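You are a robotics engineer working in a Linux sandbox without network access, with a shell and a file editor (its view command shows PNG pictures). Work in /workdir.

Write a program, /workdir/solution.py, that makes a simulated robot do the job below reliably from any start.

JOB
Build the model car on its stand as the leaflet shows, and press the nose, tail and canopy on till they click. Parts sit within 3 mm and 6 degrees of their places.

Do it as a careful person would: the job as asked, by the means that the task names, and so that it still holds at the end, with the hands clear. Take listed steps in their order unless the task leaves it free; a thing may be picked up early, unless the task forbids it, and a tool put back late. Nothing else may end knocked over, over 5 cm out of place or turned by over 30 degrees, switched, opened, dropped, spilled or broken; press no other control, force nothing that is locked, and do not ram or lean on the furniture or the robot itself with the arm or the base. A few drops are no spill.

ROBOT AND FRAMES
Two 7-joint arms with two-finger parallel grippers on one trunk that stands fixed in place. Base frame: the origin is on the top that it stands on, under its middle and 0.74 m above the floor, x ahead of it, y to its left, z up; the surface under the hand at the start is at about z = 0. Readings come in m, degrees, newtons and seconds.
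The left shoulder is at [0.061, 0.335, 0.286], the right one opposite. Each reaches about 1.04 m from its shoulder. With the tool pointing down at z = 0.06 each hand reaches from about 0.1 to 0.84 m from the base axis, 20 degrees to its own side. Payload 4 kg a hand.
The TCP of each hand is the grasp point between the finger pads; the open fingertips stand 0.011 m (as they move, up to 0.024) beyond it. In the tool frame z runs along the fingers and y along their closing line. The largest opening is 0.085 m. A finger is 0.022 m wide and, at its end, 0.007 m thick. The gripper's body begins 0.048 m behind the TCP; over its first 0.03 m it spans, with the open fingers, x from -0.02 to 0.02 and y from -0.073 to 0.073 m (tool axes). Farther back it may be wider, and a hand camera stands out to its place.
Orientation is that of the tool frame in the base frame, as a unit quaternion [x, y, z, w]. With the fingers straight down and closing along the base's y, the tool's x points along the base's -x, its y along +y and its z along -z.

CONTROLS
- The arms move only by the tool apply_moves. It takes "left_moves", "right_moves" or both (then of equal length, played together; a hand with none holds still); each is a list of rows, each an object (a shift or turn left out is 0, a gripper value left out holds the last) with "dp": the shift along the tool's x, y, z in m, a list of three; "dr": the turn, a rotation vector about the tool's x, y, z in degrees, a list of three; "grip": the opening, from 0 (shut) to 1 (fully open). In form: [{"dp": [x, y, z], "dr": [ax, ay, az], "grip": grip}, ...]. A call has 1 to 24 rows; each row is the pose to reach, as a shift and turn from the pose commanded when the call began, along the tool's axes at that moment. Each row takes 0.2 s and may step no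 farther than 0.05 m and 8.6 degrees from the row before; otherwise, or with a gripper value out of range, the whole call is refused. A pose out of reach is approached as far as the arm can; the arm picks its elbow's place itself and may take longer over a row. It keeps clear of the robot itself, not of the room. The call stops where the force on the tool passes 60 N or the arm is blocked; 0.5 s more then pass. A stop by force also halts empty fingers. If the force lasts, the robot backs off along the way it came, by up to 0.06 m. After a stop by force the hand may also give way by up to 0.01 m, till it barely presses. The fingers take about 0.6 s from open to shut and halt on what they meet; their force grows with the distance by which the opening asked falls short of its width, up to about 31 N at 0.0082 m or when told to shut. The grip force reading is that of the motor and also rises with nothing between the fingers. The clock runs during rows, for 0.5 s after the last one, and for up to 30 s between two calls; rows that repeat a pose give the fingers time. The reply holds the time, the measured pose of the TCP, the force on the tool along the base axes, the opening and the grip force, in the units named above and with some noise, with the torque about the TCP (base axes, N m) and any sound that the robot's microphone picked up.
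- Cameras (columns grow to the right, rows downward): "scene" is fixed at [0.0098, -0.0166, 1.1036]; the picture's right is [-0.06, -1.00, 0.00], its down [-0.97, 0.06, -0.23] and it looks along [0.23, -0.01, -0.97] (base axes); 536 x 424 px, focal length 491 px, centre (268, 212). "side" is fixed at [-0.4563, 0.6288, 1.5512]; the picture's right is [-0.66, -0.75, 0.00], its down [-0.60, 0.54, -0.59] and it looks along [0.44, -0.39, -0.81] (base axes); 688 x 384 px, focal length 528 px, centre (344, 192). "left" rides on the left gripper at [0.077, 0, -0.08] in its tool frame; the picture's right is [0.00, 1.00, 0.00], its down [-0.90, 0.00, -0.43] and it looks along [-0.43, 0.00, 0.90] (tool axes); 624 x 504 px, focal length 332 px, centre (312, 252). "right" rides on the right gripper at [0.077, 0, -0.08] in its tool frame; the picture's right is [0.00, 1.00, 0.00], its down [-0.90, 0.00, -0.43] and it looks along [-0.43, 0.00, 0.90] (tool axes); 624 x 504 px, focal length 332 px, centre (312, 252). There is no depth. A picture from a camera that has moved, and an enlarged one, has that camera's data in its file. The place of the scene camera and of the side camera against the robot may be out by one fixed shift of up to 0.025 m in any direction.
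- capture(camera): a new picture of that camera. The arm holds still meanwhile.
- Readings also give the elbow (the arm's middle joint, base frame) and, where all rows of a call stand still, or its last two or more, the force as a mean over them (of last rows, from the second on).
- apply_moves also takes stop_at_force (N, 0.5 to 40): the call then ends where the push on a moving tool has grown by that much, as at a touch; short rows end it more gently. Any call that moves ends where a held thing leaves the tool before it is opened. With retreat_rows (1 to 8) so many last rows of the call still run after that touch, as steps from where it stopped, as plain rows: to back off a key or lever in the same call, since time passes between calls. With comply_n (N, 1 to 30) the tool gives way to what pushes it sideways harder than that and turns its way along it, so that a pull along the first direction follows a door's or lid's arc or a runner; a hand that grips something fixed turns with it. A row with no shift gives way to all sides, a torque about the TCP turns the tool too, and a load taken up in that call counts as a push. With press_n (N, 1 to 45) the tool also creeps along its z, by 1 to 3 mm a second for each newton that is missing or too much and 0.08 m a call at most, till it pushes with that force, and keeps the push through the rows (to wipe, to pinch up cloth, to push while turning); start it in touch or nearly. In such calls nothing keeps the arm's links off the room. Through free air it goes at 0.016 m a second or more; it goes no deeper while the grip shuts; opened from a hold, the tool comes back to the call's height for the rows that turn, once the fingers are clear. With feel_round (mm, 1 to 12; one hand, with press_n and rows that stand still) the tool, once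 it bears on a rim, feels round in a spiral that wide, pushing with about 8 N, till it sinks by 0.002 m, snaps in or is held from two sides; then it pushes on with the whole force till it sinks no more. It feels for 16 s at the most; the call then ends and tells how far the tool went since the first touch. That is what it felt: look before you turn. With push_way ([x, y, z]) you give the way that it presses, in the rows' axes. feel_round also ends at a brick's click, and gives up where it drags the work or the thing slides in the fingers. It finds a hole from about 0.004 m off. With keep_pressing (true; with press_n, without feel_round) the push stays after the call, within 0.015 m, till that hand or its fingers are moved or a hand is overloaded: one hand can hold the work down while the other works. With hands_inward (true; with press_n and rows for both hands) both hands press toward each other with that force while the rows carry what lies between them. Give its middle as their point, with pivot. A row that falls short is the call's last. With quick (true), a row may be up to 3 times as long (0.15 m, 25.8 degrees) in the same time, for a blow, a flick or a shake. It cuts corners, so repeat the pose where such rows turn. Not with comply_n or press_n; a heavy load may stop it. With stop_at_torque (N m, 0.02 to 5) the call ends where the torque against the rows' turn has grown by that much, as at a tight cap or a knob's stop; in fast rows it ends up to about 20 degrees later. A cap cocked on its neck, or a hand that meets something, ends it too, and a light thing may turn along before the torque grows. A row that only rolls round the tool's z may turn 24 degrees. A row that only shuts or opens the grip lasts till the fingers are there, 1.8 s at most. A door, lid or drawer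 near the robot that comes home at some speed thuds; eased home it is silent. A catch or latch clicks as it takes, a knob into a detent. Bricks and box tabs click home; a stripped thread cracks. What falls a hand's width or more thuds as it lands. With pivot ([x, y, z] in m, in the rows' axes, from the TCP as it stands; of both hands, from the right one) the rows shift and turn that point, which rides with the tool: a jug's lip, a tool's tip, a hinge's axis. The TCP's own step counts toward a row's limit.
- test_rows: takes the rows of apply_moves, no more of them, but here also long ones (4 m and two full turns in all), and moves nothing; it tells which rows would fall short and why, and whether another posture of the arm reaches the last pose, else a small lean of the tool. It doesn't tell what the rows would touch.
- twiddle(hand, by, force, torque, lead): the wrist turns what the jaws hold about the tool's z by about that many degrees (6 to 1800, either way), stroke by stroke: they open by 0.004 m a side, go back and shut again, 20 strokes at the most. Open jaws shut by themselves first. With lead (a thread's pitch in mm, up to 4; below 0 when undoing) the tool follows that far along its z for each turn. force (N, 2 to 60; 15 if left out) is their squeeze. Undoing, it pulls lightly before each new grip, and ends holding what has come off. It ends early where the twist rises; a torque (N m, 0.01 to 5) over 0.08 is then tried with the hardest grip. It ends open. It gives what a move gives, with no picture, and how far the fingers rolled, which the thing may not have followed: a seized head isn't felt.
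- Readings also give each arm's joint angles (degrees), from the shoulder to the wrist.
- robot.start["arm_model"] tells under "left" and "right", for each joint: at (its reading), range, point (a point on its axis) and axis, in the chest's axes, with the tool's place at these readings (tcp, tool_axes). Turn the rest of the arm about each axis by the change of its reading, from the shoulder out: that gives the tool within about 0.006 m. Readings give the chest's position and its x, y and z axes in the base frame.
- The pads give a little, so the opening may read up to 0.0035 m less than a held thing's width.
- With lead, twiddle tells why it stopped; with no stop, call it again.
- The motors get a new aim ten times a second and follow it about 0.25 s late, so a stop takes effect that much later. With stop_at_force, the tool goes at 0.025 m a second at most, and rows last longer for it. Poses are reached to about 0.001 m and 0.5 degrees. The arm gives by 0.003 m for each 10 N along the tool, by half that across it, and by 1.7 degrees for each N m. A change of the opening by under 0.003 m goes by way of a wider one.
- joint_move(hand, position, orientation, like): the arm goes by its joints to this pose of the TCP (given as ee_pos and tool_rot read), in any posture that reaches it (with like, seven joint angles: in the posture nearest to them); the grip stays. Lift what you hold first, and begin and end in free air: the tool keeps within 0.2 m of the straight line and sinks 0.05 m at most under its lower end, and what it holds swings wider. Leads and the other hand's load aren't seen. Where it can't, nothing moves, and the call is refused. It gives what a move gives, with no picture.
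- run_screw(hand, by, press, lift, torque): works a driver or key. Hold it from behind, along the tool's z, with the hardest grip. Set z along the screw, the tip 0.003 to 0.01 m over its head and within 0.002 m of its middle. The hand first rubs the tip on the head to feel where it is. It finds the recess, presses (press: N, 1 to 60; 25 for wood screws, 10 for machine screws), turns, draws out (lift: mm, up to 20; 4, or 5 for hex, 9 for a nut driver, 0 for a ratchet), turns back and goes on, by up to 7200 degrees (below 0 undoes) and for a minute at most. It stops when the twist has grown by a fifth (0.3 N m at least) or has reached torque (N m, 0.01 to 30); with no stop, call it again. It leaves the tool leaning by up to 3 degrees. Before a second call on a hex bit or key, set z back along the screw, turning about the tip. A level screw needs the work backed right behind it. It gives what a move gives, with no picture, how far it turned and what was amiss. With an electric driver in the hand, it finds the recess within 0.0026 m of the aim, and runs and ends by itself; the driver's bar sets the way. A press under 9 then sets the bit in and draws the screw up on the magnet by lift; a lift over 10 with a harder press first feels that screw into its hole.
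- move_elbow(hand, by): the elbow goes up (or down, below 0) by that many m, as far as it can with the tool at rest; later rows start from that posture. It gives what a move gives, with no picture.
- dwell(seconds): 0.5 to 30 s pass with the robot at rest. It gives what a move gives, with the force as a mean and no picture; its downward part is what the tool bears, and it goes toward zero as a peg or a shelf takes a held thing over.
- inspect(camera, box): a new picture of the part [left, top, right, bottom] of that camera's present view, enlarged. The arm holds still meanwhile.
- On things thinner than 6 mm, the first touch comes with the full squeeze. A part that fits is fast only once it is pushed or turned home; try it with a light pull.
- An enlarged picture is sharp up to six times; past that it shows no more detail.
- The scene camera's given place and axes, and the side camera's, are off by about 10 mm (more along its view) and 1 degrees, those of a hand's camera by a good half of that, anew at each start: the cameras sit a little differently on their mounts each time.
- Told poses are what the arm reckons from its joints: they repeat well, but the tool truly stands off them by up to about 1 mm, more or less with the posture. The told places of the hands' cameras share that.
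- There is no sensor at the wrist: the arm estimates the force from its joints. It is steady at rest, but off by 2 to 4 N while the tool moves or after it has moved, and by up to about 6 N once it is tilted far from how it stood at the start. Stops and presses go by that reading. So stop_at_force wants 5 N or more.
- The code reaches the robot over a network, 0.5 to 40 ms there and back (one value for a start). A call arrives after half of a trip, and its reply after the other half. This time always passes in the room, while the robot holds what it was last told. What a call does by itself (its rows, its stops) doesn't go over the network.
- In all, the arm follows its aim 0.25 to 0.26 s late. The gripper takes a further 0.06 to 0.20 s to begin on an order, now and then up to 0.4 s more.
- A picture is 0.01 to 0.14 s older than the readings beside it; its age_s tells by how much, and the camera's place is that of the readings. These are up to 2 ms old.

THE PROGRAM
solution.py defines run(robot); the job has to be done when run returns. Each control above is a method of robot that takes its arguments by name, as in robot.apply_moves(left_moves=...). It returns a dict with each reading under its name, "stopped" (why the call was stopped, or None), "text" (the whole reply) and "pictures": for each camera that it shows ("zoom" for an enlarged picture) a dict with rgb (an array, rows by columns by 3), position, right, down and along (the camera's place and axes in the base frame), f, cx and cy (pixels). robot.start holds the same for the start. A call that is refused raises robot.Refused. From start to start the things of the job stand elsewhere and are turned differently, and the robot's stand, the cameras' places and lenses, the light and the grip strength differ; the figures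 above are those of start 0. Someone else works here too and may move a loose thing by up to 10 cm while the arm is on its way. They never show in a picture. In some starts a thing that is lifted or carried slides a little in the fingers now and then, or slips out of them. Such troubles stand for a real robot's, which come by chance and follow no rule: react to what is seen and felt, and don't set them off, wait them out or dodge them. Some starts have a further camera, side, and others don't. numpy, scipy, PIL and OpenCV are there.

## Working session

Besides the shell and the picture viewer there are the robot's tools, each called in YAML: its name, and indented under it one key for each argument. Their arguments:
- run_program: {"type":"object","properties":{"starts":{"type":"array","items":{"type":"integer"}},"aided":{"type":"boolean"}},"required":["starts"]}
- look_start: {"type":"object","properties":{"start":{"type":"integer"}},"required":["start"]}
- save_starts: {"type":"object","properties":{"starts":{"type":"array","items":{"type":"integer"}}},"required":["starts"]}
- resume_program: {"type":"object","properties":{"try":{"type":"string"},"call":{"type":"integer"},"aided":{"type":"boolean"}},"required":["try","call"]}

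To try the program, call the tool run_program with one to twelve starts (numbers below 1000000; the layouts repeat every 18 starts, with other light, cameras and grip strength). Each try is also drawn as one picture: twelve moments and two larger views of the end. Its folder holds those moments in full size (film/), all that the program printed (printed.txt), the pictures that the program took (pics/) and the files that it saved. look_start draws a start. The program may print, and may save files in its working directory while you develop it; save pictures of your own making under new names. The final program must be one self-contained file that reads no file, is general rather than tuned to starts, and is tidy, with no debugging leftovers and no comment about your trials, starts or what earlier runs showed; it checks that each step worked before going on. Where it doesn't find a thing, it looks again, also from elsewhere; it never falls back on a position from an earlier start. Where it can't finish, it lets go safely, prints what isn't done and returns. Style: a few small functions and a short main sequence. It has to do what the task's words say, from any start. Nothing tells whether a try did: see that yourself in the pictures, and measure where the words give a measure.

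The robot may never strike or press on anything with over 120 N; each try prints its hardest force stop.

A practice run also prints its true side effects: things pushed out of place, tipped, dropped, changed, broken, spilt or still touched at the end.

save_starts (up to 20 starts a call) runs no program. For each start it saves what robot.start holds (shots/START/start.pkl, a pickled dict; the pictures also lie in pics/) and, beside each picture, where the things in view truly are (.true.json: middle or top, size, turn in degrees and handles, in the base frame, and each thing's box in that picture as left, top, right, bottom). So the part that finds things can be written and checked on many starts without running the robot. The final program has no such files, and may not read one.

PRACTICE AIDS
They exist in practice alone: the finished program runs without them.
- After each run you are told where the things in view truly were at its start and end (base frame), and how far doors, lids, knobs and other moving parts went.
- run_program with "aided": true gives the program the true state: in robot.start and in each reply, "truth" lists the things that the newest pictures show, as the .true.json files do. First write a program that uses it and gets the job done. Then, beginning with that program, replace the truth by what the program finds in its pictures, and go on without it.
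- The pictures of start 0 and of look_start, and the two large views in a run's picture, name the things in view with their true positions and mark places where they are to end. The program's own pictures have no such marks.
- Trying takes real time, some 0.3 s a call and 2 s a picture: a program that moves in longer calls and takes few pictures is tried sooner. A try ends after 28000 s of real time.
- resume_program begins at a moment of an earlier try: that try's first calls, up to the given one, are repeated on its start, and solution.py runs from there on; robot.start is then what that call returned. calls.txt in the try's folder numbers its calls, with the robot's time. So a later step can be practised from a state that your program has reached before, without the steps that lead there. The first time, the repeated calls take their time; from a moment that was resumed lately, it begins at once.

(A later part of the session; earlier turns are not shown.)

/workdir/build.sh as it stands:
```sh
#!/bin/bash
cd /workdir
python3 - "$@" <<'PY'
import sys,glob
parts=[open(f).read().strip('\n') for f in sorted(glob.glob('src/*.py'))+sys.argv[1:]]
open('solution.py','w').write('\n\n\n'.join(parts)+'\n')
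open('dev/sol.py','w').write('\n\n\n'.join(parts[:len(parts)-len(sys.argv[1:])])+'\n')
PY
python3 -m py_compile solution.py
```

```bash
cd /workdir && cat src/8_job.py src/6_look.py
```

```text
# ---------------------------------------------------------------- the job

ATTEMPTS = 14
NUDGES = 0.7 * MM * np.array([0 * X, 0 * X, Y, -Y, 0 * X, X, -X])


class Job:
    """The two arms at the bench."""

    def __init__(self, robot):
        self.sounds = []
        self.arms = [Arm(robot, name, self.sounds) for name in ('left', 'right')]
        self.bench = Bench(find_stand(View(robot.start['pictures']['scene']))[1])
        self.working, self.lost_at, self.put_on, self.nudges = self.arms[0], None, False, cycle(NUDGES)

    def park(self, arm):
        place = downward((0.35, self.bench.board[1, 3] + 0.53 * arm.side, 0.25), 0)
        if not np.allclose(arm.aim, place, atol=0.03):
            arm.travel(place)

    def use(self, arm):
        """Gets the other arm out of this one's way."""
        self.park(self.arms[arm.side > 0])
        self.working = arm
        return arm

    def persist(self, action, *arguments):
        """Tries an action till it reports success, getting the hands free after each setback."""
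        reason = 'no grasp led to its place'
        for _ in range(ATTEMPTS):
            try:
                if action(*arguments):
                    return
            except Setback as setback:
                log('SETBACK', setback)
                reason, self.lost_at = setback, self.working.tool[:3, 3]
                self.working.troubles.append(self.working.goal)
                self.get_clear()
        raise Setback(reason)

    def get_clear(self):
        """Draws each hand back from whatever it is near."""
        for arm in self.arms:
            if arm.tool[2, 3] < 0.22:
                with suppress(Setback):
                    arm.glide([pose(0.05 * Z) @ arm.tool if arm.held else arm.tool @ BACK_OFF], pace=0.3)

    def get_ready(self, arm):
        """Calibrates an arm's camera, brings the second arm into line with the first, and looks over the arm's side."""
        arm.camera_offset = np.zeros(3)
        car = calibrate(self.use(arm), self.bench.car)
        if self.arms[arm.side > 0].board_colour is None:
            self.bench = Bench(car)
        elif norm(offset := (self.bench.car - car)[:3, 3]) < 5 * MM:
            arm.camera_offset = offset
            arm.shift_readings(offset)
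        else:
            self.bench.car = car
        for aside in (0.13, 0.4):
            survey(arm, self.bench, self.bench.board[:3, 3] + (0.02, aside * arm.side, 0), 0.19)
        return True

    def find(self, part):
        """The loose parts of this kind. If one is missing, looks for it where it was lost, and then all round."""
        bench, middle = self.bench, self.bench.board[:3, 3]
        stretches = [middle + (ahead, aside * side, 0) for ahead, aside, side in product((0.06, -0.02), (0.25, 0.05, 0.45), SIDES)]
        looks = [(point, 0.3, None) for point in stretches] + [(point, 0.15, part) for point in stretches[:6]]
        if self.lost_at is not None:
            near = np.clip(self.lost_at, middle - (0, 0.45, 0), middle + (0.06, 0.45, 0))
            looks = [(near, 0.25, None), (near, 0.15, part)] + looks
        for point, width, lost in looks:
            if not bench.missing(part, LIKELY if lost or self.lost_at is None else SURE):
                break
            survey(self.use(self.arms[int(point[1] < middle[1])]), bench, point, width, lost)
        found = [body for body in bench.loose if body.shape is part]
        if not found:
            bench.loose.clear()
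            raise Setback(f'no {part.name} is to be seen')
        return [body for body in found if bench.ground(body.corners).max() > 0.02] or found

    def fetch(self, step):
        """Picks the step's part up, turning it over from hand to hand if need be; gives the arm that holds it."""
        picks = Picks(self.bench, self.arms, self.find(step.part))
        plan = picks.to_mount(step) or picks.to_stand_up() or picks.to_hand_over() or picks.to_shift()
        if not plan:
            self.bench.loose = [body for body in self.bench.loose if body.shape is not step.part and body.score > SURE]
            raise Setback(f'the {step.part.name} cannot be reached')
        arm, body, grasp, *second = plan
        log('PLAN', step.part.name, arm.name, grasp.cost, grasp.width, grasp.tool[:3, 2], len(second), arm.reply['time_s'])
        self.use(arm).travel(body.pose @ grasp.tool @ BACK_OFF, FULLY_OPEN)
        body = see_loose(arm, self.bench, body)
        self.bench.loose.remove(body)
        arm.take(body, grasp)
        arm.glide([pose(0.05 * Z) @ arm.aim], pace=0.4)
        see_held(arm)
        return self.hand_over(arm, *second) if second else arm

    def hand_over(self, giver, grasp):
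        """Passes the held part to the other arm, and gives that arm."""
        taker = self.arms[giver.side > 0]
        giver.travel(plan_meeting(self.bench, giver, taker, Grasp(inv(giver.held.pose), giver.held_width), grasp)[1])
        taker.travel(giver.tool @ giver.held.pose @ grasp.tool @ pose(-0.1 * Z), grasp.width + SPREAD)
        see_held(giver)
        if gap_between_hands(Grasp(inv(giver.held.pose), giver.held_width), grasp) < 0.5 * MM:
            raise Setback('the hands would meet')
        taker.take(giver.held.moved(giver.tool), grasp)
        self.working = taker
        giver.let_go(giver.held_width + SPREAD)
        giver.glide([giver.aim @ pose(-0.03 * Z)])
        see_held(self.use(taker))
        return taker

    def set_down(self, arm):
        """Puts the held part on a free spot."""
        body = plan_set_down(self.bench, self.arms, self.use(arm))
        log('SET DOWN', body.centre, body.pose[2, :3])
        arm.travel(pose(0.045 * Z) @ body.pose @ inv(arm.held.pose))
        with suppress(Setback):
            see_held(arm)
        goal = body.pose @ inv(arm.held.pose)
        if arm.creep(pose(0.008 * Z) @ goal, 7, speed=0.025) < 3 * MM:
            arm.creep(pose(-0.5 * MM * Z) @ goal, 7)
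        self.bench.loose.append(arm.held.moved(arm.tool))
        arm.let_go(arm.held_width + SPREAD)

    def line_up(self, arm, place):
        """Looks at the held part and at the car; gives the tool's pose that seats the part, if that is right below."""
        see_held(arm)
        goal = see_car(arm, self.bench, arm.held.moved(arm.tool)) @ place @ inv(arm.held.pose)
        return goal if norm((goal - arm.tool)[:2, 3]) < 5 * MM and angle_between(goal, arm.tool) < 6 else None

    def insert(self, arm, step, place, height):
        """Lowers the held part from over its place, the last bit by feel; tells whether it went in."""
        entry, outward = (step.guided + 7) * MM * Z, 1.5 * MM * unit(self.bench.car[:3, :2] @ step.position[:2])
        if (goal := self.line_up(arm, place)) is None:
            return False
        arm.glide([raised(pose(outward) @ goal, arm.aim[2, 3])])
        if arm.creep(pose(entry + outward) @ goal, 8, speed=0.025) > 2 * MM or (goal := self.line_up(arm, place)) is None:
            return False
        goal = pose(next(self.nudges)) @ goal
        arm.glide([pose(entry) @ goal])
        self.sounds.clear()
        arm.creep(pose(height * Z) @ goal, 8)
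        log('  lowered', height / MM, (arm.tool - goal)[:3, 3] / MM, arm.reading('force'))
        return (arm.tool - goal)[2, 3] < max(height + MM, step.guided * MM)

    def mount(self, arm, step):
        """Carries the held part to its place, puts it in and lets go; tells whether this grasp allowed that."""
        for _ in range(4):
            if not (plan := plan_mount(self.bench, arm, step)):
                return False
            place, height = plan
            over = pose((arm.skyline - Body(step.part, place).corners[:, 2].min()) * Z)
            arm.travel(over @ self.bench.car @ place @ inv(arm.held.pose))
            if self.insert(arm, step, place, height):
                self.put_on = True
                arm.let_go(arm.held_width + RELEASE)
                return True
            arm.glide([raised(arm.aim, arm.goal[2, 3])], pace=0.3)
        raise Setback(f'the {step.part.name} does not go into its place')

    def clicked(self):
        return any(word in sound for sound in self.sounds for word in ('snap', 'click'))

    def press(self, step):
        """Presses the part with the shut fingers, harder and harder if it is to click; gives how high it then stands."""
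        touch = downward(apply(self.bench.car @ step.place, np.multiply(step.top, MM)) + fingertip(0) * Z, 0)
        arm = self.use(min(self.arms, key=lambda arm: arm.strain(touch)[0] + 3 * (arm is not self.working)))
        arm.travel(pose(0.05 * Z) @ touch, 0)
        arm.creep(pose(0.02 * Z) @ touch, 7, speed=0.025)
        arm.creep(pose(-MM * Z) @ touch, 7)
        for force in (8, 12, 17, 24, 32) if step.clicks else (8,):
            if step.clicks and self.clicked():
                break
            arm.follow([arm.aim] * 6, press_n=force)
            arm.aim = arm.tool
            log('  press', force, (arm.tool - touch)[:3, 3] / MM, arm.reading('force'), self.sounds)
        proud = (arm.tool - touch)[2, 3]
        arm.follow([pose(rise * Z) @ arm.aim for rise in (0.005, 0.015, 0.025, 0.025, 0.025)])
        arm.aim = arm.tool
        arm.glide([touch @ BACK_OFF], pace=0.3)
        return proud

    def attempt(self, step):
        """One try at a step of the leaflet; tells whether its part now sits in its place."""
        for arm in self.arms:
            if arm.held:
                self.set_down(arm)
        if self.put_on:
            self.working.travel(downward((self.bench.car @ step.place)[:3, 3] + 0.11 * Z, 0))
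        return (self.put_on or self.mount(self.fetch(step), step)) and self.make_sure(step)

    def make_sure(self, step):
        """Looks at the part that was put on, and presses it home if it is to click or may not be fully down."""
        down, seen = see_mounted(self.working, self.bench, step)
        if down and self.bench.in_place(seen, 1.1 * MM, 3) and not step.clicks:
            return True
        if self.bench.in_place(seen, 5 * MM, 20):
            proud = self.press(step)
            _, seen = see_mounted(self.working, self.bench, step)
            log('  pressed', proud / MM, self.sounds)
            if proud < 2 * MM and self.bench.in_place(seen, 2.6 * MM, 7) and (self.clicked() or not step.clicks):
                return True
        self.put_on = False
        self.bench.loose += [seen] if seen else []
        raise Setback(f'the {step.part.name} does not sit in its place')

    def carry_out(self, step):
        for arm in self.arms:
            arm.skyline, arm.troubles = self.bench.built.corners[:, 2].max() + 0.015, []
        self.persist(self.attempt, step)
        self.bench.done += 1
        self.lost_at, self.put_on, self.nudges = None, False, cycle(NUDGES)

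    def leave(self):
        """Sets down what is still held and takes both hands away from the car."""
        for arm in sorted(self.arms, key=lambda arm: arm is not self.working):
            if arm.held:
                self.set_down(arm)
            self.park(arm)
        return True


def run(robot):
    job = Job(robot)
    try:
        for arm in reversed(job.arms):
            job.persist(job.get_ready, arm)
        for step in LEAFLET:
            job.carry_out(step)
        print('The car is built.')
    except Setback as setback:
        print(f"Stopped: {setback}. Not mounted: {', '.join(step.part.name for step in LEAFLET[job.bench.done:])}.")
    with suppress(Setback):
        job.persist(job.leave)
# ---------------------------------------------------------------- looking

def levelled(car):
    return frame((*car[:2, 3], 0), Z, car[:3, 0])


def match_chassis(view, car):
    guesses = [pose(Z * z * MM) @ car @ turn(Z, yaw) for z in range(-28, 29, 4) for yaw in (-4, -2, 0, 2, 4)]
    return match(view, [Body(CHASSIS, guess) for guess in guesses], 0.025, tries=5, count=1000)


def scattered(body, reach, yaws):
    """Guesses at a body that may stand that far off, and be turned."""
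    shifts = np.arange(-reach, reach + MM, 0.03)
    return [body.moved(pose((x, y, 0)) @ turn(Z, yaw, body.centre)) for x, y, yaw in product(shifts, shifts, yaws)]


def find_car(arm, rough):
    """The car's pose as seen from above its rough place."""
    arm.travel(downward(rough[:3, 3] + 0.25 * Z, 0), FULLY_OPEN)
    view = arm.look(Body(STAND, rough).corners, 0.09)
    slid = leading((slide(view, guess, 0.018) for guess in scattered(Body(CHASSIS, rough), 0.09, (-4, 0, 4))), 3)
    _, chassis = best(match_chassis(view, body.pose) for _, body in slid)
    log('find car', _, view=view, bodies=[chassis])
    return levelled(front_first(view, chassis.pose))


def calibrate(arm, car):
    """Looks at the chassis from several sides to learn how the camera sits on the hand; gives the car's pose."""
    car, overview, sights = find_car(arm, car), arm.look(), []
    arm.shift_readings((overview.told - arm.tool @ CAMERA)[:3, 3])
    for heading, aside in ((0, 0.07), (0, -0.07), (-45, 0), (70, 0.05), (130, 0)):
        arm.travel(downward((*car[:2, 3], 0.16), -heading * arm.side) @ pose(Y * aside))
        view = arm.look(Body(STAND, car).corners, 0.02)
        score, chassis = match_chassis(view, car)
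        log('chassis', score, view=view, bodies=[chassis])
        if score > 0.5:
            sights.append((view.told, inv(view.pose) @ chassis.pose))
    if len(sights) < 4:
        raise Setback('the chassis is not to be seen')

    def unpack(values):
        return twist(values[:6]), pose((*values[6:8], 0)) @ car @ turn(Z, values[8])

    def misses(values):
        mount, placed = unpack(values)
        return np.ravel([apply(told @ mount @ seen - placed, box(0.05, 0.03, (0.04, 0.06))) for told, seen in sights])

    solved = least_squares(misses, np.zeros(9), loss='soft_l1', f_scale=0.2 * MM)
    log('calibrated', arm.name, solved.x[:3] / MM, np.degrees(solved.x[3:6]), solved.x[6:], solved.fun.std() / MM)
    if solved.fun.std() > 0.4 * MM:
        raise Setback('the views of the chassis do not agree')
    board = np.array([(x * side, y, 12) for x in range(140, 180, 4) for y in range(-90, 120, 4) for side in SIDES])
    arm.board_colour = np.median(colours_at(overview, apply(car, board * MM)), axis=0)
    arm.mount, car = unpack(solved.x)
    return car


def survey(arm, bench, point, width, lost=None):
    """Looks down on the table round a point and notes the parts that lie there; a lost one may lie anyhow, even on the car."""
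    def near(spot):
        return abs(spot[1] - point[1]) < width and 0.04 < spot[0] < bench.board[0, 3] + 0.22

    arm.travel(downward((*point[:2], 0.36), 0) @ turn(Y, 12), FULLY_OPEN)
    view = arm.look()
    bench.loose = [body for body in bench.loose if body.score > SURE or not near(body.centre)]
    log('survey', point, lost and lost.name, view=view)
    for colour in [lost.colour] if lost else PALETTE:
        parts, tried = [lost] if lost else bench.wanted(colour), []
        alike = [Body(step.part.coloured, bench.car @ step.place) for step in LEAFLET[:bench.done] if step.part.colour == colour]
        while any(map(bench.missing, parts)):
            spots = [(spot, size) for spot, size in patches(view, colour, bench.loose + (alike if lost else [bench.built]))
                     if near(spot) and all(norm(spot - other) > 0.008 for other in tried)]
            if not spots:
                break
            spot, size = spots[0]
            tried.append(spot)
            reach = 0.008 + (0.3 if lost else 0.15) * size
            close = arm.look(spot[None], 0.06 + reach)
            score, body = identify(close, bench, parts, spot, reach, anyhow=bool(lost))
            log('found', body.shape.name, score, body.centre, body.pose[2, :3], view=close, bodies=[body])
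            if score > LIKELY:
                bench.loose.append(body)


def see_loose(arm, bench, body):
    """Looks closely at a loose part and notes how it lies; gives it if that is much as was thought."""
    bench.loose.remove(body)
    view, part = arm.look(body.corners, 0.015), body.shape
    score, seen = best(settle(view, bench, guess) for guess in (body, slide(view, body, 0.008)[1]))
    afresh = identify(view, bench, bench.wanted(part.colour), apply(body.pose, part.coloured.centre), 0.008)
    score, seen = likeliest(view, [(1.03 * score, seen), afresh])
    seen.pose = min(seen.pose @ seen.shape.twins, key=lambda twin: angle_between(twin, body.pose))
    log('before pick', score, (seen.centre - body.centre) / MM, rotation_vector(inv(body.pose) @ seen.pose), view=view, bodies=[seen])
    if score < LIKELY:
        raise Setback(f'the {part.name} is no longer there')
    bench.loose.append(seen)
    if seen.shape is not part or norm(seen.centre - body.centre) > 0.008 or angle_between(seen.pose, body.pose) > 25:
        raise Setback(f'the {part.name} lies otherwise')
    return seen


def see_held(arm):
    """Finds how the part sits in the fingers, between which it may have slid and turned."""
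    body, tool = arm.held.moved(arm.tool), arm.tool
    view, pads = arm.look(body.corners, 0.012), apply(tool, 0.015 * Z)
    for widest, enough in ((6, 0.65), (90, 0.45)):
        guesses = [body.moved(pose(depth * tool[:3, 2]) @ turn(tool[:3, 1], angle, pads))
                   for angle in range(-widest, widest + 1, 6) for depth in (-4 * MM, 0, 4 * MM, 8 * MM)]
        score, seen = best([refine(view, body, reaches=FINE), match(view, guesses, 0.01, tries=3 + widest // 10)])
        if body.shape is PANEL:
            score, seen = likeliest(view, [(1.03 * score, seen)] + [refine(view, seen.reversed(axis)) for axis in (X, Y, Z)])
        log('held', score, (seen.centre - body.centre) @ tool[:3, :3] / MM, rotation_vector(seen.pose @ inv(body.pose)) @ tool[:3, :3], view=view, bodies=[seen])
        if score > enough:
            arm.held = seen.moved(inv(tool))
            return
    raise Setback(f'the {body.shape.name} is not to be seen in the fingers')


def see_car(arm, bench, part):
    """The car's pose as the arm sees it from where it is, past that part. Looks farther if the stand has been moved."""
    built, options = bench.built, {'slack': UPRIGHT, 'count': 3000}
    view = arm.look(built.corners)
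    score, seen = best([refine(view, built, [part], FINE, **options), match(view, [built], 0.006, [part], **options)])
    log('car', score, (seen.centre - built.centre) / MM, rotation_vector(seen.pose @ inv(built.pose)), view=view, bodies=[seen, part])
    if score < 0.4:
        view = arm.look()
        score, seen = best([(score, seen), match(view, scattered(built, 0.09, range(-30, 31, 4)), 0.018, [part], 6, **options)])
        log('car far', score, (seen.centre - built.centre) / MM, rotation_vector(seen.pose @ inv(built.pose)), view=view, bodies=[seen, part])
    if score < 0.3:
        raise Setback('the car is not to be seen')
    bench.car = levelled(seen.pose)
    return seen.pose


def see_mounted(arm, bench, step):
    """Whether the part looks fully down in its place, and the part as seen near there (None if it is not)."""
    arm.follow([arm.aim] * 2, FULLY_OPEN)
    car = see_car(arm, bench, Body(step.part, bench.car @ step.place))
    body, built = Body(step.part, car @ step.place), [Body(bench.built.shape, car)]
    view = arm.look(body.corners, 0.015)
    down_score, down = best([refine(view, body, built, FINE, slack=SEATED), match(view, [body], 0.004, built, slack=SEATED)])
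    guesses = [body.moved(pose(height * MM * Z) @ turn(axis, 12, body.centre))
               for height in np.arange(3, step.guided + 10, 4) for axis in (0 * X, X, -X, Y, -Y)]
    free_score, free = match(view, guesses, 0.006, built)
    score, seen = best([(down_score, down), (free_score - 0.1, free)])
    log('mounted', step.part.name, down_score, (down.centre - body.centre) / MM, rotation_vector(inv(body.pose) @ down.pose), free_score, (free.centre - body.centre) / MM, view=view, bodies=[seen] + built)
    return seen is down, seen if score > 0.42 else None
```

```bash
cd /workdir && cat src/3_vision.py src/4_search.py
```

```text
# ---------------------------------------------------------------- fitting models to pictures

# Shades as log(red / green), log(green / blue) and log(brightness), each less that of the board.
PALETTE = {'ground': [(0, 0, 0), (0, 0, -0.6), (0.21, 0.12, 0.65), (0.25, 0.2, 0.35), (0.25, 0.2, -0.3)],
           'blue': [(-0.1, -0.35, 0.5)],
           'orange': [(0.5, 0.1, 0.7), (0.7, 0.3, 0.5), (0.87, 0.6, 0.5)],
           'amber': [(0.38, 0.33, 0.5), (0.45, 0.5, -0.2), (0.6, 0.6, 0.2)],
           'beige': [(0.14, 0.06, 0.6)],
           'dark': [(0.105, -0.05, -0.3), (0.12, -0.02, -0.9)]}
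ON_THE_FLAT = (0.01, 0.01, 1e-6, 1e-5, 1e-5, 0.3)
SEATED = (0.01, 0.01, 2e-4, 0.003, 0.003, 0.1)
UPRIGHT = (0.01, 0.01, 1e-4, 1e-4, 1e-4, 0.1)
FREE = (0.01, 0.01, 0.01, 0.3, 0.3, 0.3)
FINE = (2, 1.3, 0.8, 0.5, 0.4)


class View:
    """A picture with its camera's pose, corrected by the arm's and the mount's errors, and the hand that blocks it."""

    def __init__(self, picture, offset=(0, 0, 0), mount=np.eye(4), blockers=(), board_colour=None):
        axes = np.column_stack([picture[name] for name in ('right', 'down', 'along')])
        self.told = pose(picture['position'], Rotation.from_matrix(axes).as_matrix())
        self.pose = pose(offset) @ self.told @ mount
        self.rgb, self.f, self.blockers = np.asarray(picture['rgb']), picture['f'], list(blockers)
        self.middle = np.array([picture['cx'], picture['cy']]) - 0.5
        self.size = np.array(self.rgb.shape[1::-1])
        self.board_colour, self.levels, self.fields = board_colour, {}, {}

    @property
    def eye(self):
        return self.pose[:3, 3]

    def project(self, points):
        local = (points - self.eye) @ self.pose[:3, :3]
        return local[..., :2] / np.maximum(local[..., 2:], 0.01) * self.f + self.middle

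    def on_level(self, pixels, height):
        """Where the pixels' rays meet a level plane."""
        rays = (pixels - self.middle) / self.f @ self.pose[:3, :2].T + self.pose[:3, 2]
        return self.eye + rays * (height - self.eye[2]) / np.minimum(rays[..., 2:], -0.01)

    def scale(self, point):
        """Pixels per metre at that point."""
        return self.f / max((point - self.eye) @ self.pose[:3, 2], 0.03)

    def mask(self, bodies):
        canvas = np.zeros(self.rgb.shape[:2], np.uint8)
        for body in bodies:
            for hull in body.shape.hulls:
                points = apply(body.pose, hull.points)
                if ((points - self.eye) @ self.pose[:3, 2]).max() > 0.04:
                    cv2.fillConvexPoly(canvas, cv2.convexHull(np.rint(self.project(points)).astype(np.int32)), 1)
        return canvas > 0

    @cached_property
    def colours(self):
        """For each colour of the palette, the pixels that are nearest to it."""
        smooth = cv2.GaussianBlur(np.float32(self.rgb), (0, 0), 1.2)
        red, green, blue = cv2.split(np.log((smooth + 8) / np.float32(self.board_colour + 8)))
        light = np.max([red, green, blue], axis=0)
        nearest = np.argmin([np.min([(red - green - a) ** 2 + (green - blue - b) ** 2 + 0.02 * (light - c) ** 2
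                                     for a, b, c in shades], axis=0) for shades in PALETTE.values()], axis=0)
        return {colour: nearest == index for index, colour in enumerate(PALETTE)}

    def gradients(self, blur):
        """The colour gradients to the right and downward, in units of the picture's grain."""
        level = max(0, round(2 * np.log2(blur)))
        if level not in self.levels:
            vivid = cv2.transform(np.sqrt(np.float32(self.rgb) + 10), 3 * np.eye(3) - 2 / 3)
            smooth = cv2.GaussianBlur(vivid, (0, 0), 2 ** (level / 2))
            slopes = [cv2.Sobel(smooth, -1, *order) * 2 ** (level / 2) / 8 for order in ((1, 0), (0, 1))]
            grain = max(np.median(norm(slopes[0][::7, ::7], axis=2)), 0.02)
            self.levels[level] = [slope / np.float32(grain) for slope in slopes]
        return self.levels[level]

    def edges(self, bodies, others=(), count=400):
        """The bodies' visible edge points: in space, in the picture, and their normals in the picture."""
        found = []
        for body in bodies:
            points, ways = body.shape.outline(apply(inv(body.pose), self.eye), count)
            points, ways = apply(body.pose, points), ways @ body.pose[:3, :3].T
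            pixels = self.project(points)
            keep = ((pixels > 3) & (pixels < self.size - 4)).all(1)
            for blocker in [*self.blockers, *others, *bodies]:
                if blocker is not body:
                    grow = 1.2 * MM if blocker in self.blockers else -0.1 * MM
                    keep[keep] = ~blocker.hides(points[keep], self.eye, grow)
            normals = unit(self.project(points + ways * MM) - pixels)[:, ::-1] * (1, -1)
            found.append(np.hstack([points, pixels, normals])[keep])
        return np.hsplit(np.vstack(found), (3, 5))

    def nearest_edges(self, pixels, normals, reach):
        """Along each normal, the offset (pixels) and the strength of the likeliest edge within reach."""
        step = max(reach / 8, 0.6)
        offsets = np.arange(-9, 10) * step
        slope = 0
        for aside in (-2.5, 0, 2.5):
            at = (pixels + aside * normals[:, ::-1] * (1, -1))[:, None] + offsets[:, None] * normals[:, None]
            for image, share in zip(self.gradients(reach / 7), normals.T):
                slope = slope + cv2.remap(image, at.astype(np.float32), None, cv2.INTER_LINEAR) * share[:, None, None]
        slope = norm(slope, axis=2) / 3
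        before, here, after = slope[:, :-2], slope[:, 1:-1], slope[:, 2:]
        places = offsets[1:-1] + step * np.clip((before - after) / np.minimum(before - 2 * here + after, -1e-6), -1, 1) / 2
        strengths = np.where((here > before) & (here >= after), here, 0)
        best = np.arange(len(pixels)), (np.sqrt(strengths) * np.exp(-1.4 * (places / reach) ** 2)).argmax(1)
        return places[best], strengths[best]

    def edge_field(self, blur):
        """At each pixel, the edge's direction at twice its angle; of length near 1 where the edge is clear."""
        if round(blur) not in self.fields:
            right, down = self.gradients(blur)
            field = np.dstack([(right ** 2 - down ** 2).sum(2), 2 * (right * down).sum(2)])
            self.fields[round(blur)] = field / (norm(field, axis=2, keepdims=True) + 25)
        return self.fields[round(blur)]


def slide(view, body, reach, others=(), count=200, colour=None):
    """Shifts a body sideways, by up to reach, to where its edges (and colour) match best; gives a score and the body."""
    _, pixels, normals = view.edges([body], others, count)
    if len(pixels) < 10:
        return 0, body
    scale = view.scale(body.centre)
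    step = max(1.3 * MM * scale, 1)
    steps = round(reach * scale / step)
    shifts = np.float32(np.mgrid[-steps:steps + 1, -steps:steps + 1].T.reshape(-1, 2) * step)

    def sample(image, places):
        return cv2.remap(image, *(np.add.outer(shifts[:, k], np.float32(places[:, k])) for k in (0, 1)), cv2.INTER_NEAREST)

    field, (u, v) = sample(view.edge_field(0.8 * step), pixels), np.float32(normals).T
    scores = np.maximum(field[..., 0] * (u * u - v * v) + field[..., 1] * (2 * u * v), 0).mean(1)
    if colour:
        cloud = body.shape.coloured.cloud
        scores *= 0.3 + sample(view.colours[colour].view(np.uint8), view.project(apply(body.pose, cloud[::len(cloud) // 40]))).mean(1)
    moved_to = view.on_level(view.project(body.centre) + shifts[scores.argmax()], body.centre[2])
    return scores.max(), body.moved(pose(moved_to - body.centre))


def fit(view, bodies, reaches, others=(), slack=FREE, count=400):
    """The common motion that lays the bodies' edges on the picture's.

    The edges are sought within each of the reaches (mm) in turn; slack gives the shifts (m) and
    turns (rad) by which the bodies' poses may be expected to be wrong.
    """
    centre = np.mean([body.centre for body in bodies], axis=0)
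    scale, total, stiffness = view.scale(centre), np.zeros(6), np.power(slack, -2.0)
    motion = np.eye(4)
    for reach in np.maximum(np.multiply(reaches, MM * scale), 2):
        points, pixels, normals = view.edges([body.moved(motion) for body in bodies], others, count)
        if len(points) < 10:
            break
        offsets, strengths = view.nearest_edges(pixels, normals, reach)
        inward = -((pixels - view.middle) * normals).sum(1, keepdims=True) / view.f
        pull = np.hstack([normals, inward]) @ view.pose[:3, :3].T * view.f / ((points - view.eye) @ view.pose[:3, 2:3])
        jacobian = np.hstack([pull, np.cross(points - apply(motion, centre), pull)])
        trust, step = np.clip((strengths - 1.5) / 3, 0, 1) / reach ** 2, np.zeros(6)
        for tolerance in (0.6, 0.4, 0.25):
            weighted = jacobian.T * trust / (1 + ((offsets - jacobian @ step) / (tolerance * reach)) ** 2) ** 2
            step = np.linalg.solve(weighted @ jacobian + np.diag(stiffness), weighted @ offsets - stiffness * total)
        total += step
        motion = twist(step, apply(motion, centre)) @ motion
    return motion


def support(view, body, others=()):
    """The share of a body's visible edges that the picture shows right there."""
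    _, pixels, normals = view.edges([body], others, 600)
    if len(pixels) < 30:
        return 0
    tolerance = max(0.2 * MM * view.scale(body.centre), 0.8)
    offsets, strengths = view.nearest_edges(pixels, normals, 2.5 * tolerance)
    return np.mean((np.abs(offsets) < tolerance) * np.clip(strengths - 1.2, 0, 1))


def refine(view, body, others=(), reaches=(4, 3, 2, 1.3, 0.8, 0.5), **options):
    """Fits one body; gives its support and the body."""
    fitted = body.moved(fit(view, [body], reaches, others, **options))
    if body.shape is WHEELS:
        fitted.pose = fitted.pose @ turn(Y, rotation_vector(inv(fitted.pose) @ body.pose)[1])
    return support(view, fitted, others), fitted


def leading(scored, count):
    return sorted(scored, key=lambda entry: -entry[0])[:count]


def best(scored):
    return (leading(scored, 1) or [(0, None)])[0]


def match(view, guesses, reach, others=(), tries=3, **options):
    """The best fit that these guesses at a body lead to, with its support."""
    slid = leading((slide(view, guess, reach, others) for guess in guesses), tries)
    score, body = best(refine(view, body, others, **options) for _, body in slid)
    return best([(score, body), refine(view, body, others, **options)])
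# ---------------------------------------------------------------- finding the stand and the parts

DOUBTFUL, LIKELY, SURE = 0.25, 0.45, 0.55


def colours_at(view, points):
    pixels = view.project(points).astype(np.float32).reshape(len(points), -1, 2)
    return cv2.remap(view.rgb, pixels, None, cv2.INTER_LINEAR, borderMode=cv2.BORDER_REPLICATE).reshape(points.shape)


def find_stand(view):
    """The car's rough pose, or that turned end for end, from the pale chassis on its dark stand; with a score."""
    xs, ys = np.meshgrid(np.arange(0, 0.7, 0.004), np.arange(-0.6, 0.6, 0.004))
    ground = np.dstack([xs, ys, np.full_like(xs, 0.034)])
    plan, matches = np.log(colours_at(view, ground).astype(np.float32).mean(2) + 10), []
    for yaw in range(-180, 0, 3):
        x, y, _ = np.abs(apply(turn(Z, -yaw), ground[:81, :81] - ground[40, 40])).transpose(2, 0, 1) / MM
        pattern = np.select([(x < 100) & (y < 31) | (x < 50) & (y < 44), (x < 125) & (y < 62)], [1, 0], 0.5)
        scores = cv2.matchTemplate(plan, np.float32(pattern), cv2.TM_CCOEFF_NORMED, mask=np.float32((x < 140) & (y < 77)))
        _, score, _, (column, row) = cv2.minMaxLoc(np.nan_to_num(scores, posinf=0))
        matches.append((score, pose(ground[row + 40, column + 40] * (1, 1, 0)) @ turn(Z, yaw)))
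    return best(matches)


def front_first(view, car):
    """Turns the car's frame toward the orange FRONT mark on the stand."""
    mark = np.array(list(product(range(75, 118), range(-60, -51), [28]))) * MM
    return max((car, car @ turn(Z, 180)),
               key=lambda turned: np.percentile(colours_at(view, apply(turned, mark)) @ (1.0, 0, -1), 90))


class Bench:
    """The board, the car with so many of the leaflet's steps done, and the loose parts, all as last seen."""

    def __init__(self, car):
        self.board, self.car, self.done, self.loose = car, car, 0, []

    @property
    def built(self):
        return Body(assembly(self.done), self.car)

    def wanted(self, colour):
        """The kinds of part of this colour that are still to be mounted."""
        return list(dict.fromkeys(step.part for step in LEAFLET[self.done:] if step.part.colour == colour))

    def missing(self, part, score=SURE):
        """Whether more of this kind are still to be mounted than have been seen that clearly."""
        found = sum(body.shape is part and body.score > score for body in self.loose)
        return found < sum(step.part is part for step in LEAFLET[self.done:])

    def in_place(self, body, distance, degrees):
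        """Whether the body is that near to the place of the present step, as seen from above."""
        wanted = Body(LEAFLET[self.done].part, self.car @ LEAFLET[self.done].place)
        return body and norm((body.centre - wanted.centre)[:2]) < distance and angle_between(body.pose, wanted.pose) < degrees

    def ground(self, points):
        """The height of the table, the board or the stand under the points."""
        under = [(abs(apply(inv(place), points) - shape.centre) < shape.half)[:, :2].all(1)
                 for shape, place in ((STAND, self.car), (BOARD, self.board))]
        return np.select(under, [28 * MM, 12 * MM], 0)

    def gap(self, points):
        return (points[:, 2] - self.ground(points)).min()

    def raised_by_car(self, point, radius):
        """How high over the stand the car would bear a thing that lay on it there."""
        cloud = self.built.cloud
        return cloud[norm((cloud - point)[:, :2], axis=1) < radius, 2].max(initial=28 * MM) - 28 * MM


def resting(part, up, yaw):
    return Body(part, turn(Z, yaw) @ frame((0, 0, 0), up, np.roll(up, 1) * (1, 1, 0.9)).T)


def lying_guesses(view, bench, part, up, spot, leans):
    """The ways for a part to lie this side up, flat or over an edge, with its coloured middle seen toward the spot."""
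    around = lathe([(0, 1)])[:, [0, 2, 1]]
    uphill = bench.ground(spot + part.radius * around) @ around
    raised = bench.raised_by_car(spot, part.radius / 3)
    yaws = range(0, 180 if part.reversible and abs(up[2]) > 0.99 else 360, 6 if part.radius > 0.04 else 10)
    for yaw, lean in product(yaws, leans if norm(uphill) > MM else [0]):
        body = resting(part, up, yaw).moved(turn(unit(np.cross(uphill, Z)), lean))
        middle = apply(body.pose, part.coloured.centre)
        height = spot[2] - bench.gap(body.corners + spot - middle) + 0.8 * raised
        yield body.moved(pose(view.on_level(view.project(spot), height) - middle))


def colour_share(view, body):
    """How well the body's outline and the patch of its colour agree, from 0 to 1."""
    inside, coloured = view.mask([Body(body.shape.coloured, body.pose)]), view.colours[body.shape.colour]
    near = cv2.dilate(np.uint8(inside), None, iterations=round(5 * MM * view.scale(body.centre))) > 0
    glare = view.colours['beige'] & ~coloured
    agreeing = np.count_nonzero(inside & coloured) + 0.5 * np.count_nonzero(inside & glare)
    return agreeing / (np.count_nonzero(inside | near & coloured) + 1)


def settle(view, bench, body):
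    """Fits a body that lies on the ground or on the car, flat if the picture allows; gives a score and the body."""
    free_support, free = refine(view, body, bench.loose)
    up = max(body.shape.rests, key=lambda rest: free.pose[2, :3] @ rest) @ free.pose[:3, :3].T
    flat = free.moved(turn(unit(np.cross(up, Z)), np.degrees(np.arccos(min(up[2], 1))), free.centre))
    for _ in range(2):
        sight = flat.centre - view.eye
        flat = flat.moved(pose(-sight / sight[2] * bench.gap(flat.cloud)))
    gap, on_car = bench.gap(free.cloud), bench.ground(free.centre[None])[0] > 0.02
    doubt = 0.12 + 0.03 * abs(gap - np.clip(gap, 0, 0.07 * on_car)) / MM
    score, body = best([refine(view, flat, bench.loose, slack=ON_THE_FLAT), (free_support - doubt, free)])
    return max(score + 0.02 * body.pose[2, 2], 0) * np.sqrt(colour_share(view, body)), body


def likeliest(view, scored):
    """Of scored poses of one part, that which explains the most edges, such as those of the holes in its underside."""
    def merit(score, body):
        cells = np.rint(view.edges([body], count=5000)[1] / (1.5 * MM * view.scale(body.centre)))
        return score * len(np.unique(cells, axis=0)) ** 0.3

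    score, body = max(scored, key=lambda entry: merit(*entry))
    return score, replace(body, score=score)


def identify(view, bench, parts, spot, reach, anyhow=False):
    """Which of the parts lies near the spot, on one of its sides or else anyhow; gives a score and the body."""
    likely, all_ways = [], Rotation.create_group('I').apply(unit(np.array([0.2, 0.1, 1])))
    for part, up in ((part, up) for part in parts for up in [*part.rests, *all_ways[:60 * anyhow]]):
        guesses = lying_guesses(view, bench, part, up, spot, [0] if anyhow else [0, 10, 20])
        slid = leading((slide(view, guess, reach, count=120, colour=part.colour) for guess in guesses), 8)
        likely += leading(((score * colour_share(view, body), body) for score, body in slid), 3)
    score, body = best(settle(view, bench, body) for _, body in leading(likely, 40 if anyhow else 8))
    if DOUBTFUL < score < 0.75:
        leaned = [body.moved(turn(axis, 11, body.centre)) for axis in lathe([(0, 1)], 6)[:, [0, 2, 1]]]
        score, body = best([(score, body), *(settle(view, bench, slide(view, guess, 0.004)[1]) for guess in leaned)])
    alike = [Body(part, body.pose @ pose(body.shape.core.centre - part.core.centre))
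             for part in parts if np.allclose(part.core.half, body.shape.core.half, atol=2 * MM)]
    return likeliest(view, [(score, body)] + [settle(view, bench, other.reversed(axis)) for other in alike for axis in (0 * X, X, Y, Z)])


def patches(view, colour, known):
    """The middles and lengths of the picture's patches of a colour, apart from the known bodies; nearest first."""
    hidden = cv2.dilate(np.uint8(view.mask([*known, *view.blockers])), None, iterations=3) > 0
    mask = cv2.blur(np.float32(view.colours[colour] & ~hidden), (9, 9)) > 0.4
    _, _, boxes, middles = cv2.connectedComponentsWithStats(np.uint8(mask))
    found = []
    for (_, _, width, height, area), spot in zip(boxes[1:], view.on_level(middles[1:], 0.025)):
        scale = view.scale(spot)
        if (60 if colour == 'amber' else 300) < area / (scale * MM) ** 2 < 20000:
            found.append((spot, max(width, height) / scale))
    return sorted(found, key=lambda patch: norm(patch[0] - view.eye))
```

```bash
cd /workdir && ls dev && cat dev/h_log.py dev/events.sh dev/brief.sh dev/plans.sh dev/ed.py && cat dev/t_plan.py | head -70; ls runs | tail -12; df -h . | tail -1
```

```text
base.py
brief.sh
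close.pkl
data.py
e1.py
e2.py
e3.py
ed.py
edge.py
events.sh
fake.py
fit_ch.py
fit_p.py
h_exp.py
h_log.py
h_survey.py
h_try.py
he.pkl
kin.py
meas.py
mont.py
parts.py
plans.sh
s_close.py
s_lab.py
show.py
sol.py
sol_old.py
t_car.py
t_carfit.py
t_carfit2.py
t_carstat.py
t_close.py
t_find.py
t_grid.py
t_heldstat.py
t_mstat.py
t_partoff.py
t_plan.py
t_stand.py
t_twins.py
tune.py
import pickle as _pk, time as _tm, os as _os
np.set_printoptions(precision=3, suppress=True, linewidth=170)
_N=[0]; _T0=_tm.time(); _OUT=open('log.txt','w',buffering=1); _os.makedirs('dbg',exist_ok=True)
def pack(view):
    return dict(told=view.told,pose=view.pose,f=view.f,middle=view.middle,png=cv2.imencode('.png',view.rgb)[1],board=view.board_colour,hands=[(b.pose,round(2000*b.shape.hulls[0].points[:,1].min())) for b in view.blockers])
def log(*a,view=None,bodies=(),others=()):
    tag=''
    if view is not None:
        _N[0]+=1; tag='[%03d]'%_N[0]
        _pk.dump(dict(view=pack(view),bodies=[(getattr(b.shape,'name','chassis' if b.shape is CHASSIS else len(b.shape.hulls)),b.pose) for b in bodies if b is not None],what=a[0]),open('dbg/%03d.pkl'%_N[0],'wb'))
    print('%5.0f'%(_tm.time()-_T0),tag,*[round(float(x),3) if isinstance(x,(float,np.floating)) else x for x in a],file=_OUT)
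#!/bin/bash
# events.sh RUNPREFIX : one line per step with the incidents
for d in /workdir/runs/$1*; do echo "== $(basename $d)"; grep -E "PLAN|SETBACK|SET DOWN|stopped|short|swing|pressed|car far" $d/log.txt | sed -E 's/^ *([0-9]+) +PLAN ([a-z ]+) (l|r)(eft|ight) ([0-9]+).* ([01]) [0-9.]+$/@\1 \2 \3\5 h\6/; s/ h0$//; s/^ *[0-9]+ +//; s/stopped (left|right) stopped in row [0-9]+ \((left|right) hand\): the force on the tool changed.*/touch/; s/stopped (left|right) stopped in row [0-9]+ \((left|right) hand\): (.{25}).*/\3/; s/SET DOWN.*/down/; s/swing.*/swing/; s/pressed ([-0-9.]{1,4}).*/p\1/; s/ +/ /g' | cut -c1-70 | tr '\n' '|'; echo; done
#!/bin/bash
# brief.sh RUN [pattern]
grep -E "${2:-PLAN|SETBACK|SET DOWN|mounted|lowered|stopped|short|swing|press|calibrated}" /workdir/runs/$1/log.txt | sed -E 's/ +/ /g; s/(\.[0-9]{2})[0-9]/\1/g; s/\[ /[/g' | cut -c1-${W:-130}
cd /workdir/dev; OMP_NUM_THREADS=1 python3 t_plan.py 0 1 2 3 4 5 > /tmp/a.txt 2>&1 & OMP_NUM_THREADS=1 python3 t_plan.py 8 10 11 12 13 17 > /tmp/b.txt 2>&1; wait; cat /tmp/a.txt /tmp/b.txt | tr '|' '\n' | grep -E "^[0-9]|UP|HAND|SHIFT|NONE|Error|/[0-9][0-9]|/[89]" | tr '\n' '|' | sed -E 's/\|([0-9]+ [0-9]+s)/\n\1/g'; echo
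def sub(f,a,b):
    import glob
    f=glob.glob(f'/workdir/src/{f}*.py')[0] if isinstance(f,int) else f
    s=open(f).read(); assert s.count(a)==1,(f,a,s.count(a)); open(f,'w').write(s.replace(a,b))
from fake import *
from data import *
import time
def make(s):
    job=Job(Fake(s)); d=data(s); job.bench=Bench(d['views'][0]['car'])
    for r in pickle.load(open('/workdir/dev/close.pkl','rb')):
        if r[0]==s and job.bench.missing(KIND[r[1]['name']]) and all(norm(b.pose[:3,3]-r[3][:3,3])>.01 for b in job.bench.loose): job.bench.loose.append(Body(KIND[r[1]['name']],r[3]))
    return job
def tilt(g): return round(np.degrees(np.arccos(np.clip(-g.tool[2,2],-1,1))))
def play(job,step):
    B=job.bench; out=step.part.name[:5]+':'
    for k in range(4):
        picks=Picks(B,job.arms,[b for b in B.loose if b.shape is step.part])
        for nm,f in (('',lambda:picks.to_mount(step)),('UP',picks.to_stand_up),('HAND',picks.to_hand_over),('SHIFT',picks.to_shift)):
            plan=f()
            if plan: break
        else: return out+'NONE!!'
        arm,body,g,*sec=plan; out+=f'{nm}{arm.name[0]}{tilt(g)}/{g.cost:.0f}'
        B.loose.remove(body)
        if sec: arm=job.arms[arm.side>0]; g=sec[0]; out+=f'>{tilt(g)}/{g.cost:.0f}'
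        arm.held=Body(step.part,inv(g.tool)); arm.held_width=g.width
        m=plan_mount(B,arm,step)
        if m: arm.held=None; return out+f' h{m[1]/MM:g}'
        b=plan_set_down(B,job.arms,arm); B.loose.append(b); arm.held=None; out+=f' down{b.pose[2,2]:.0f} '
    return out+'LOOP!!'
if __name__=='__main__':
  print({n:len(p.grasps) for n,p in KIND.items()})
  for s in map(int,sys.argv[1:]):
    job=make(s); t=time.time(); out=[]
    for step in LEAFLET:
        out.append(play(job,step)); job.bench.done+=1
    print(s,'%.0fs'%(time.time()-t),' | '.join(out),flush=True)
008_start1
008_start4
009_start1
010_start0
010_start4
011_start0
012_start13
012_start3
013_start0
013_start10
013_start12
013_start17
/dev/vda        252G  3.6G   78G   5% /
```

```bash
cd /workdir && ./build.sh dev/h_log.py && rm -rf src_014 && cp -r src src_014
```

```text
(no output)
```

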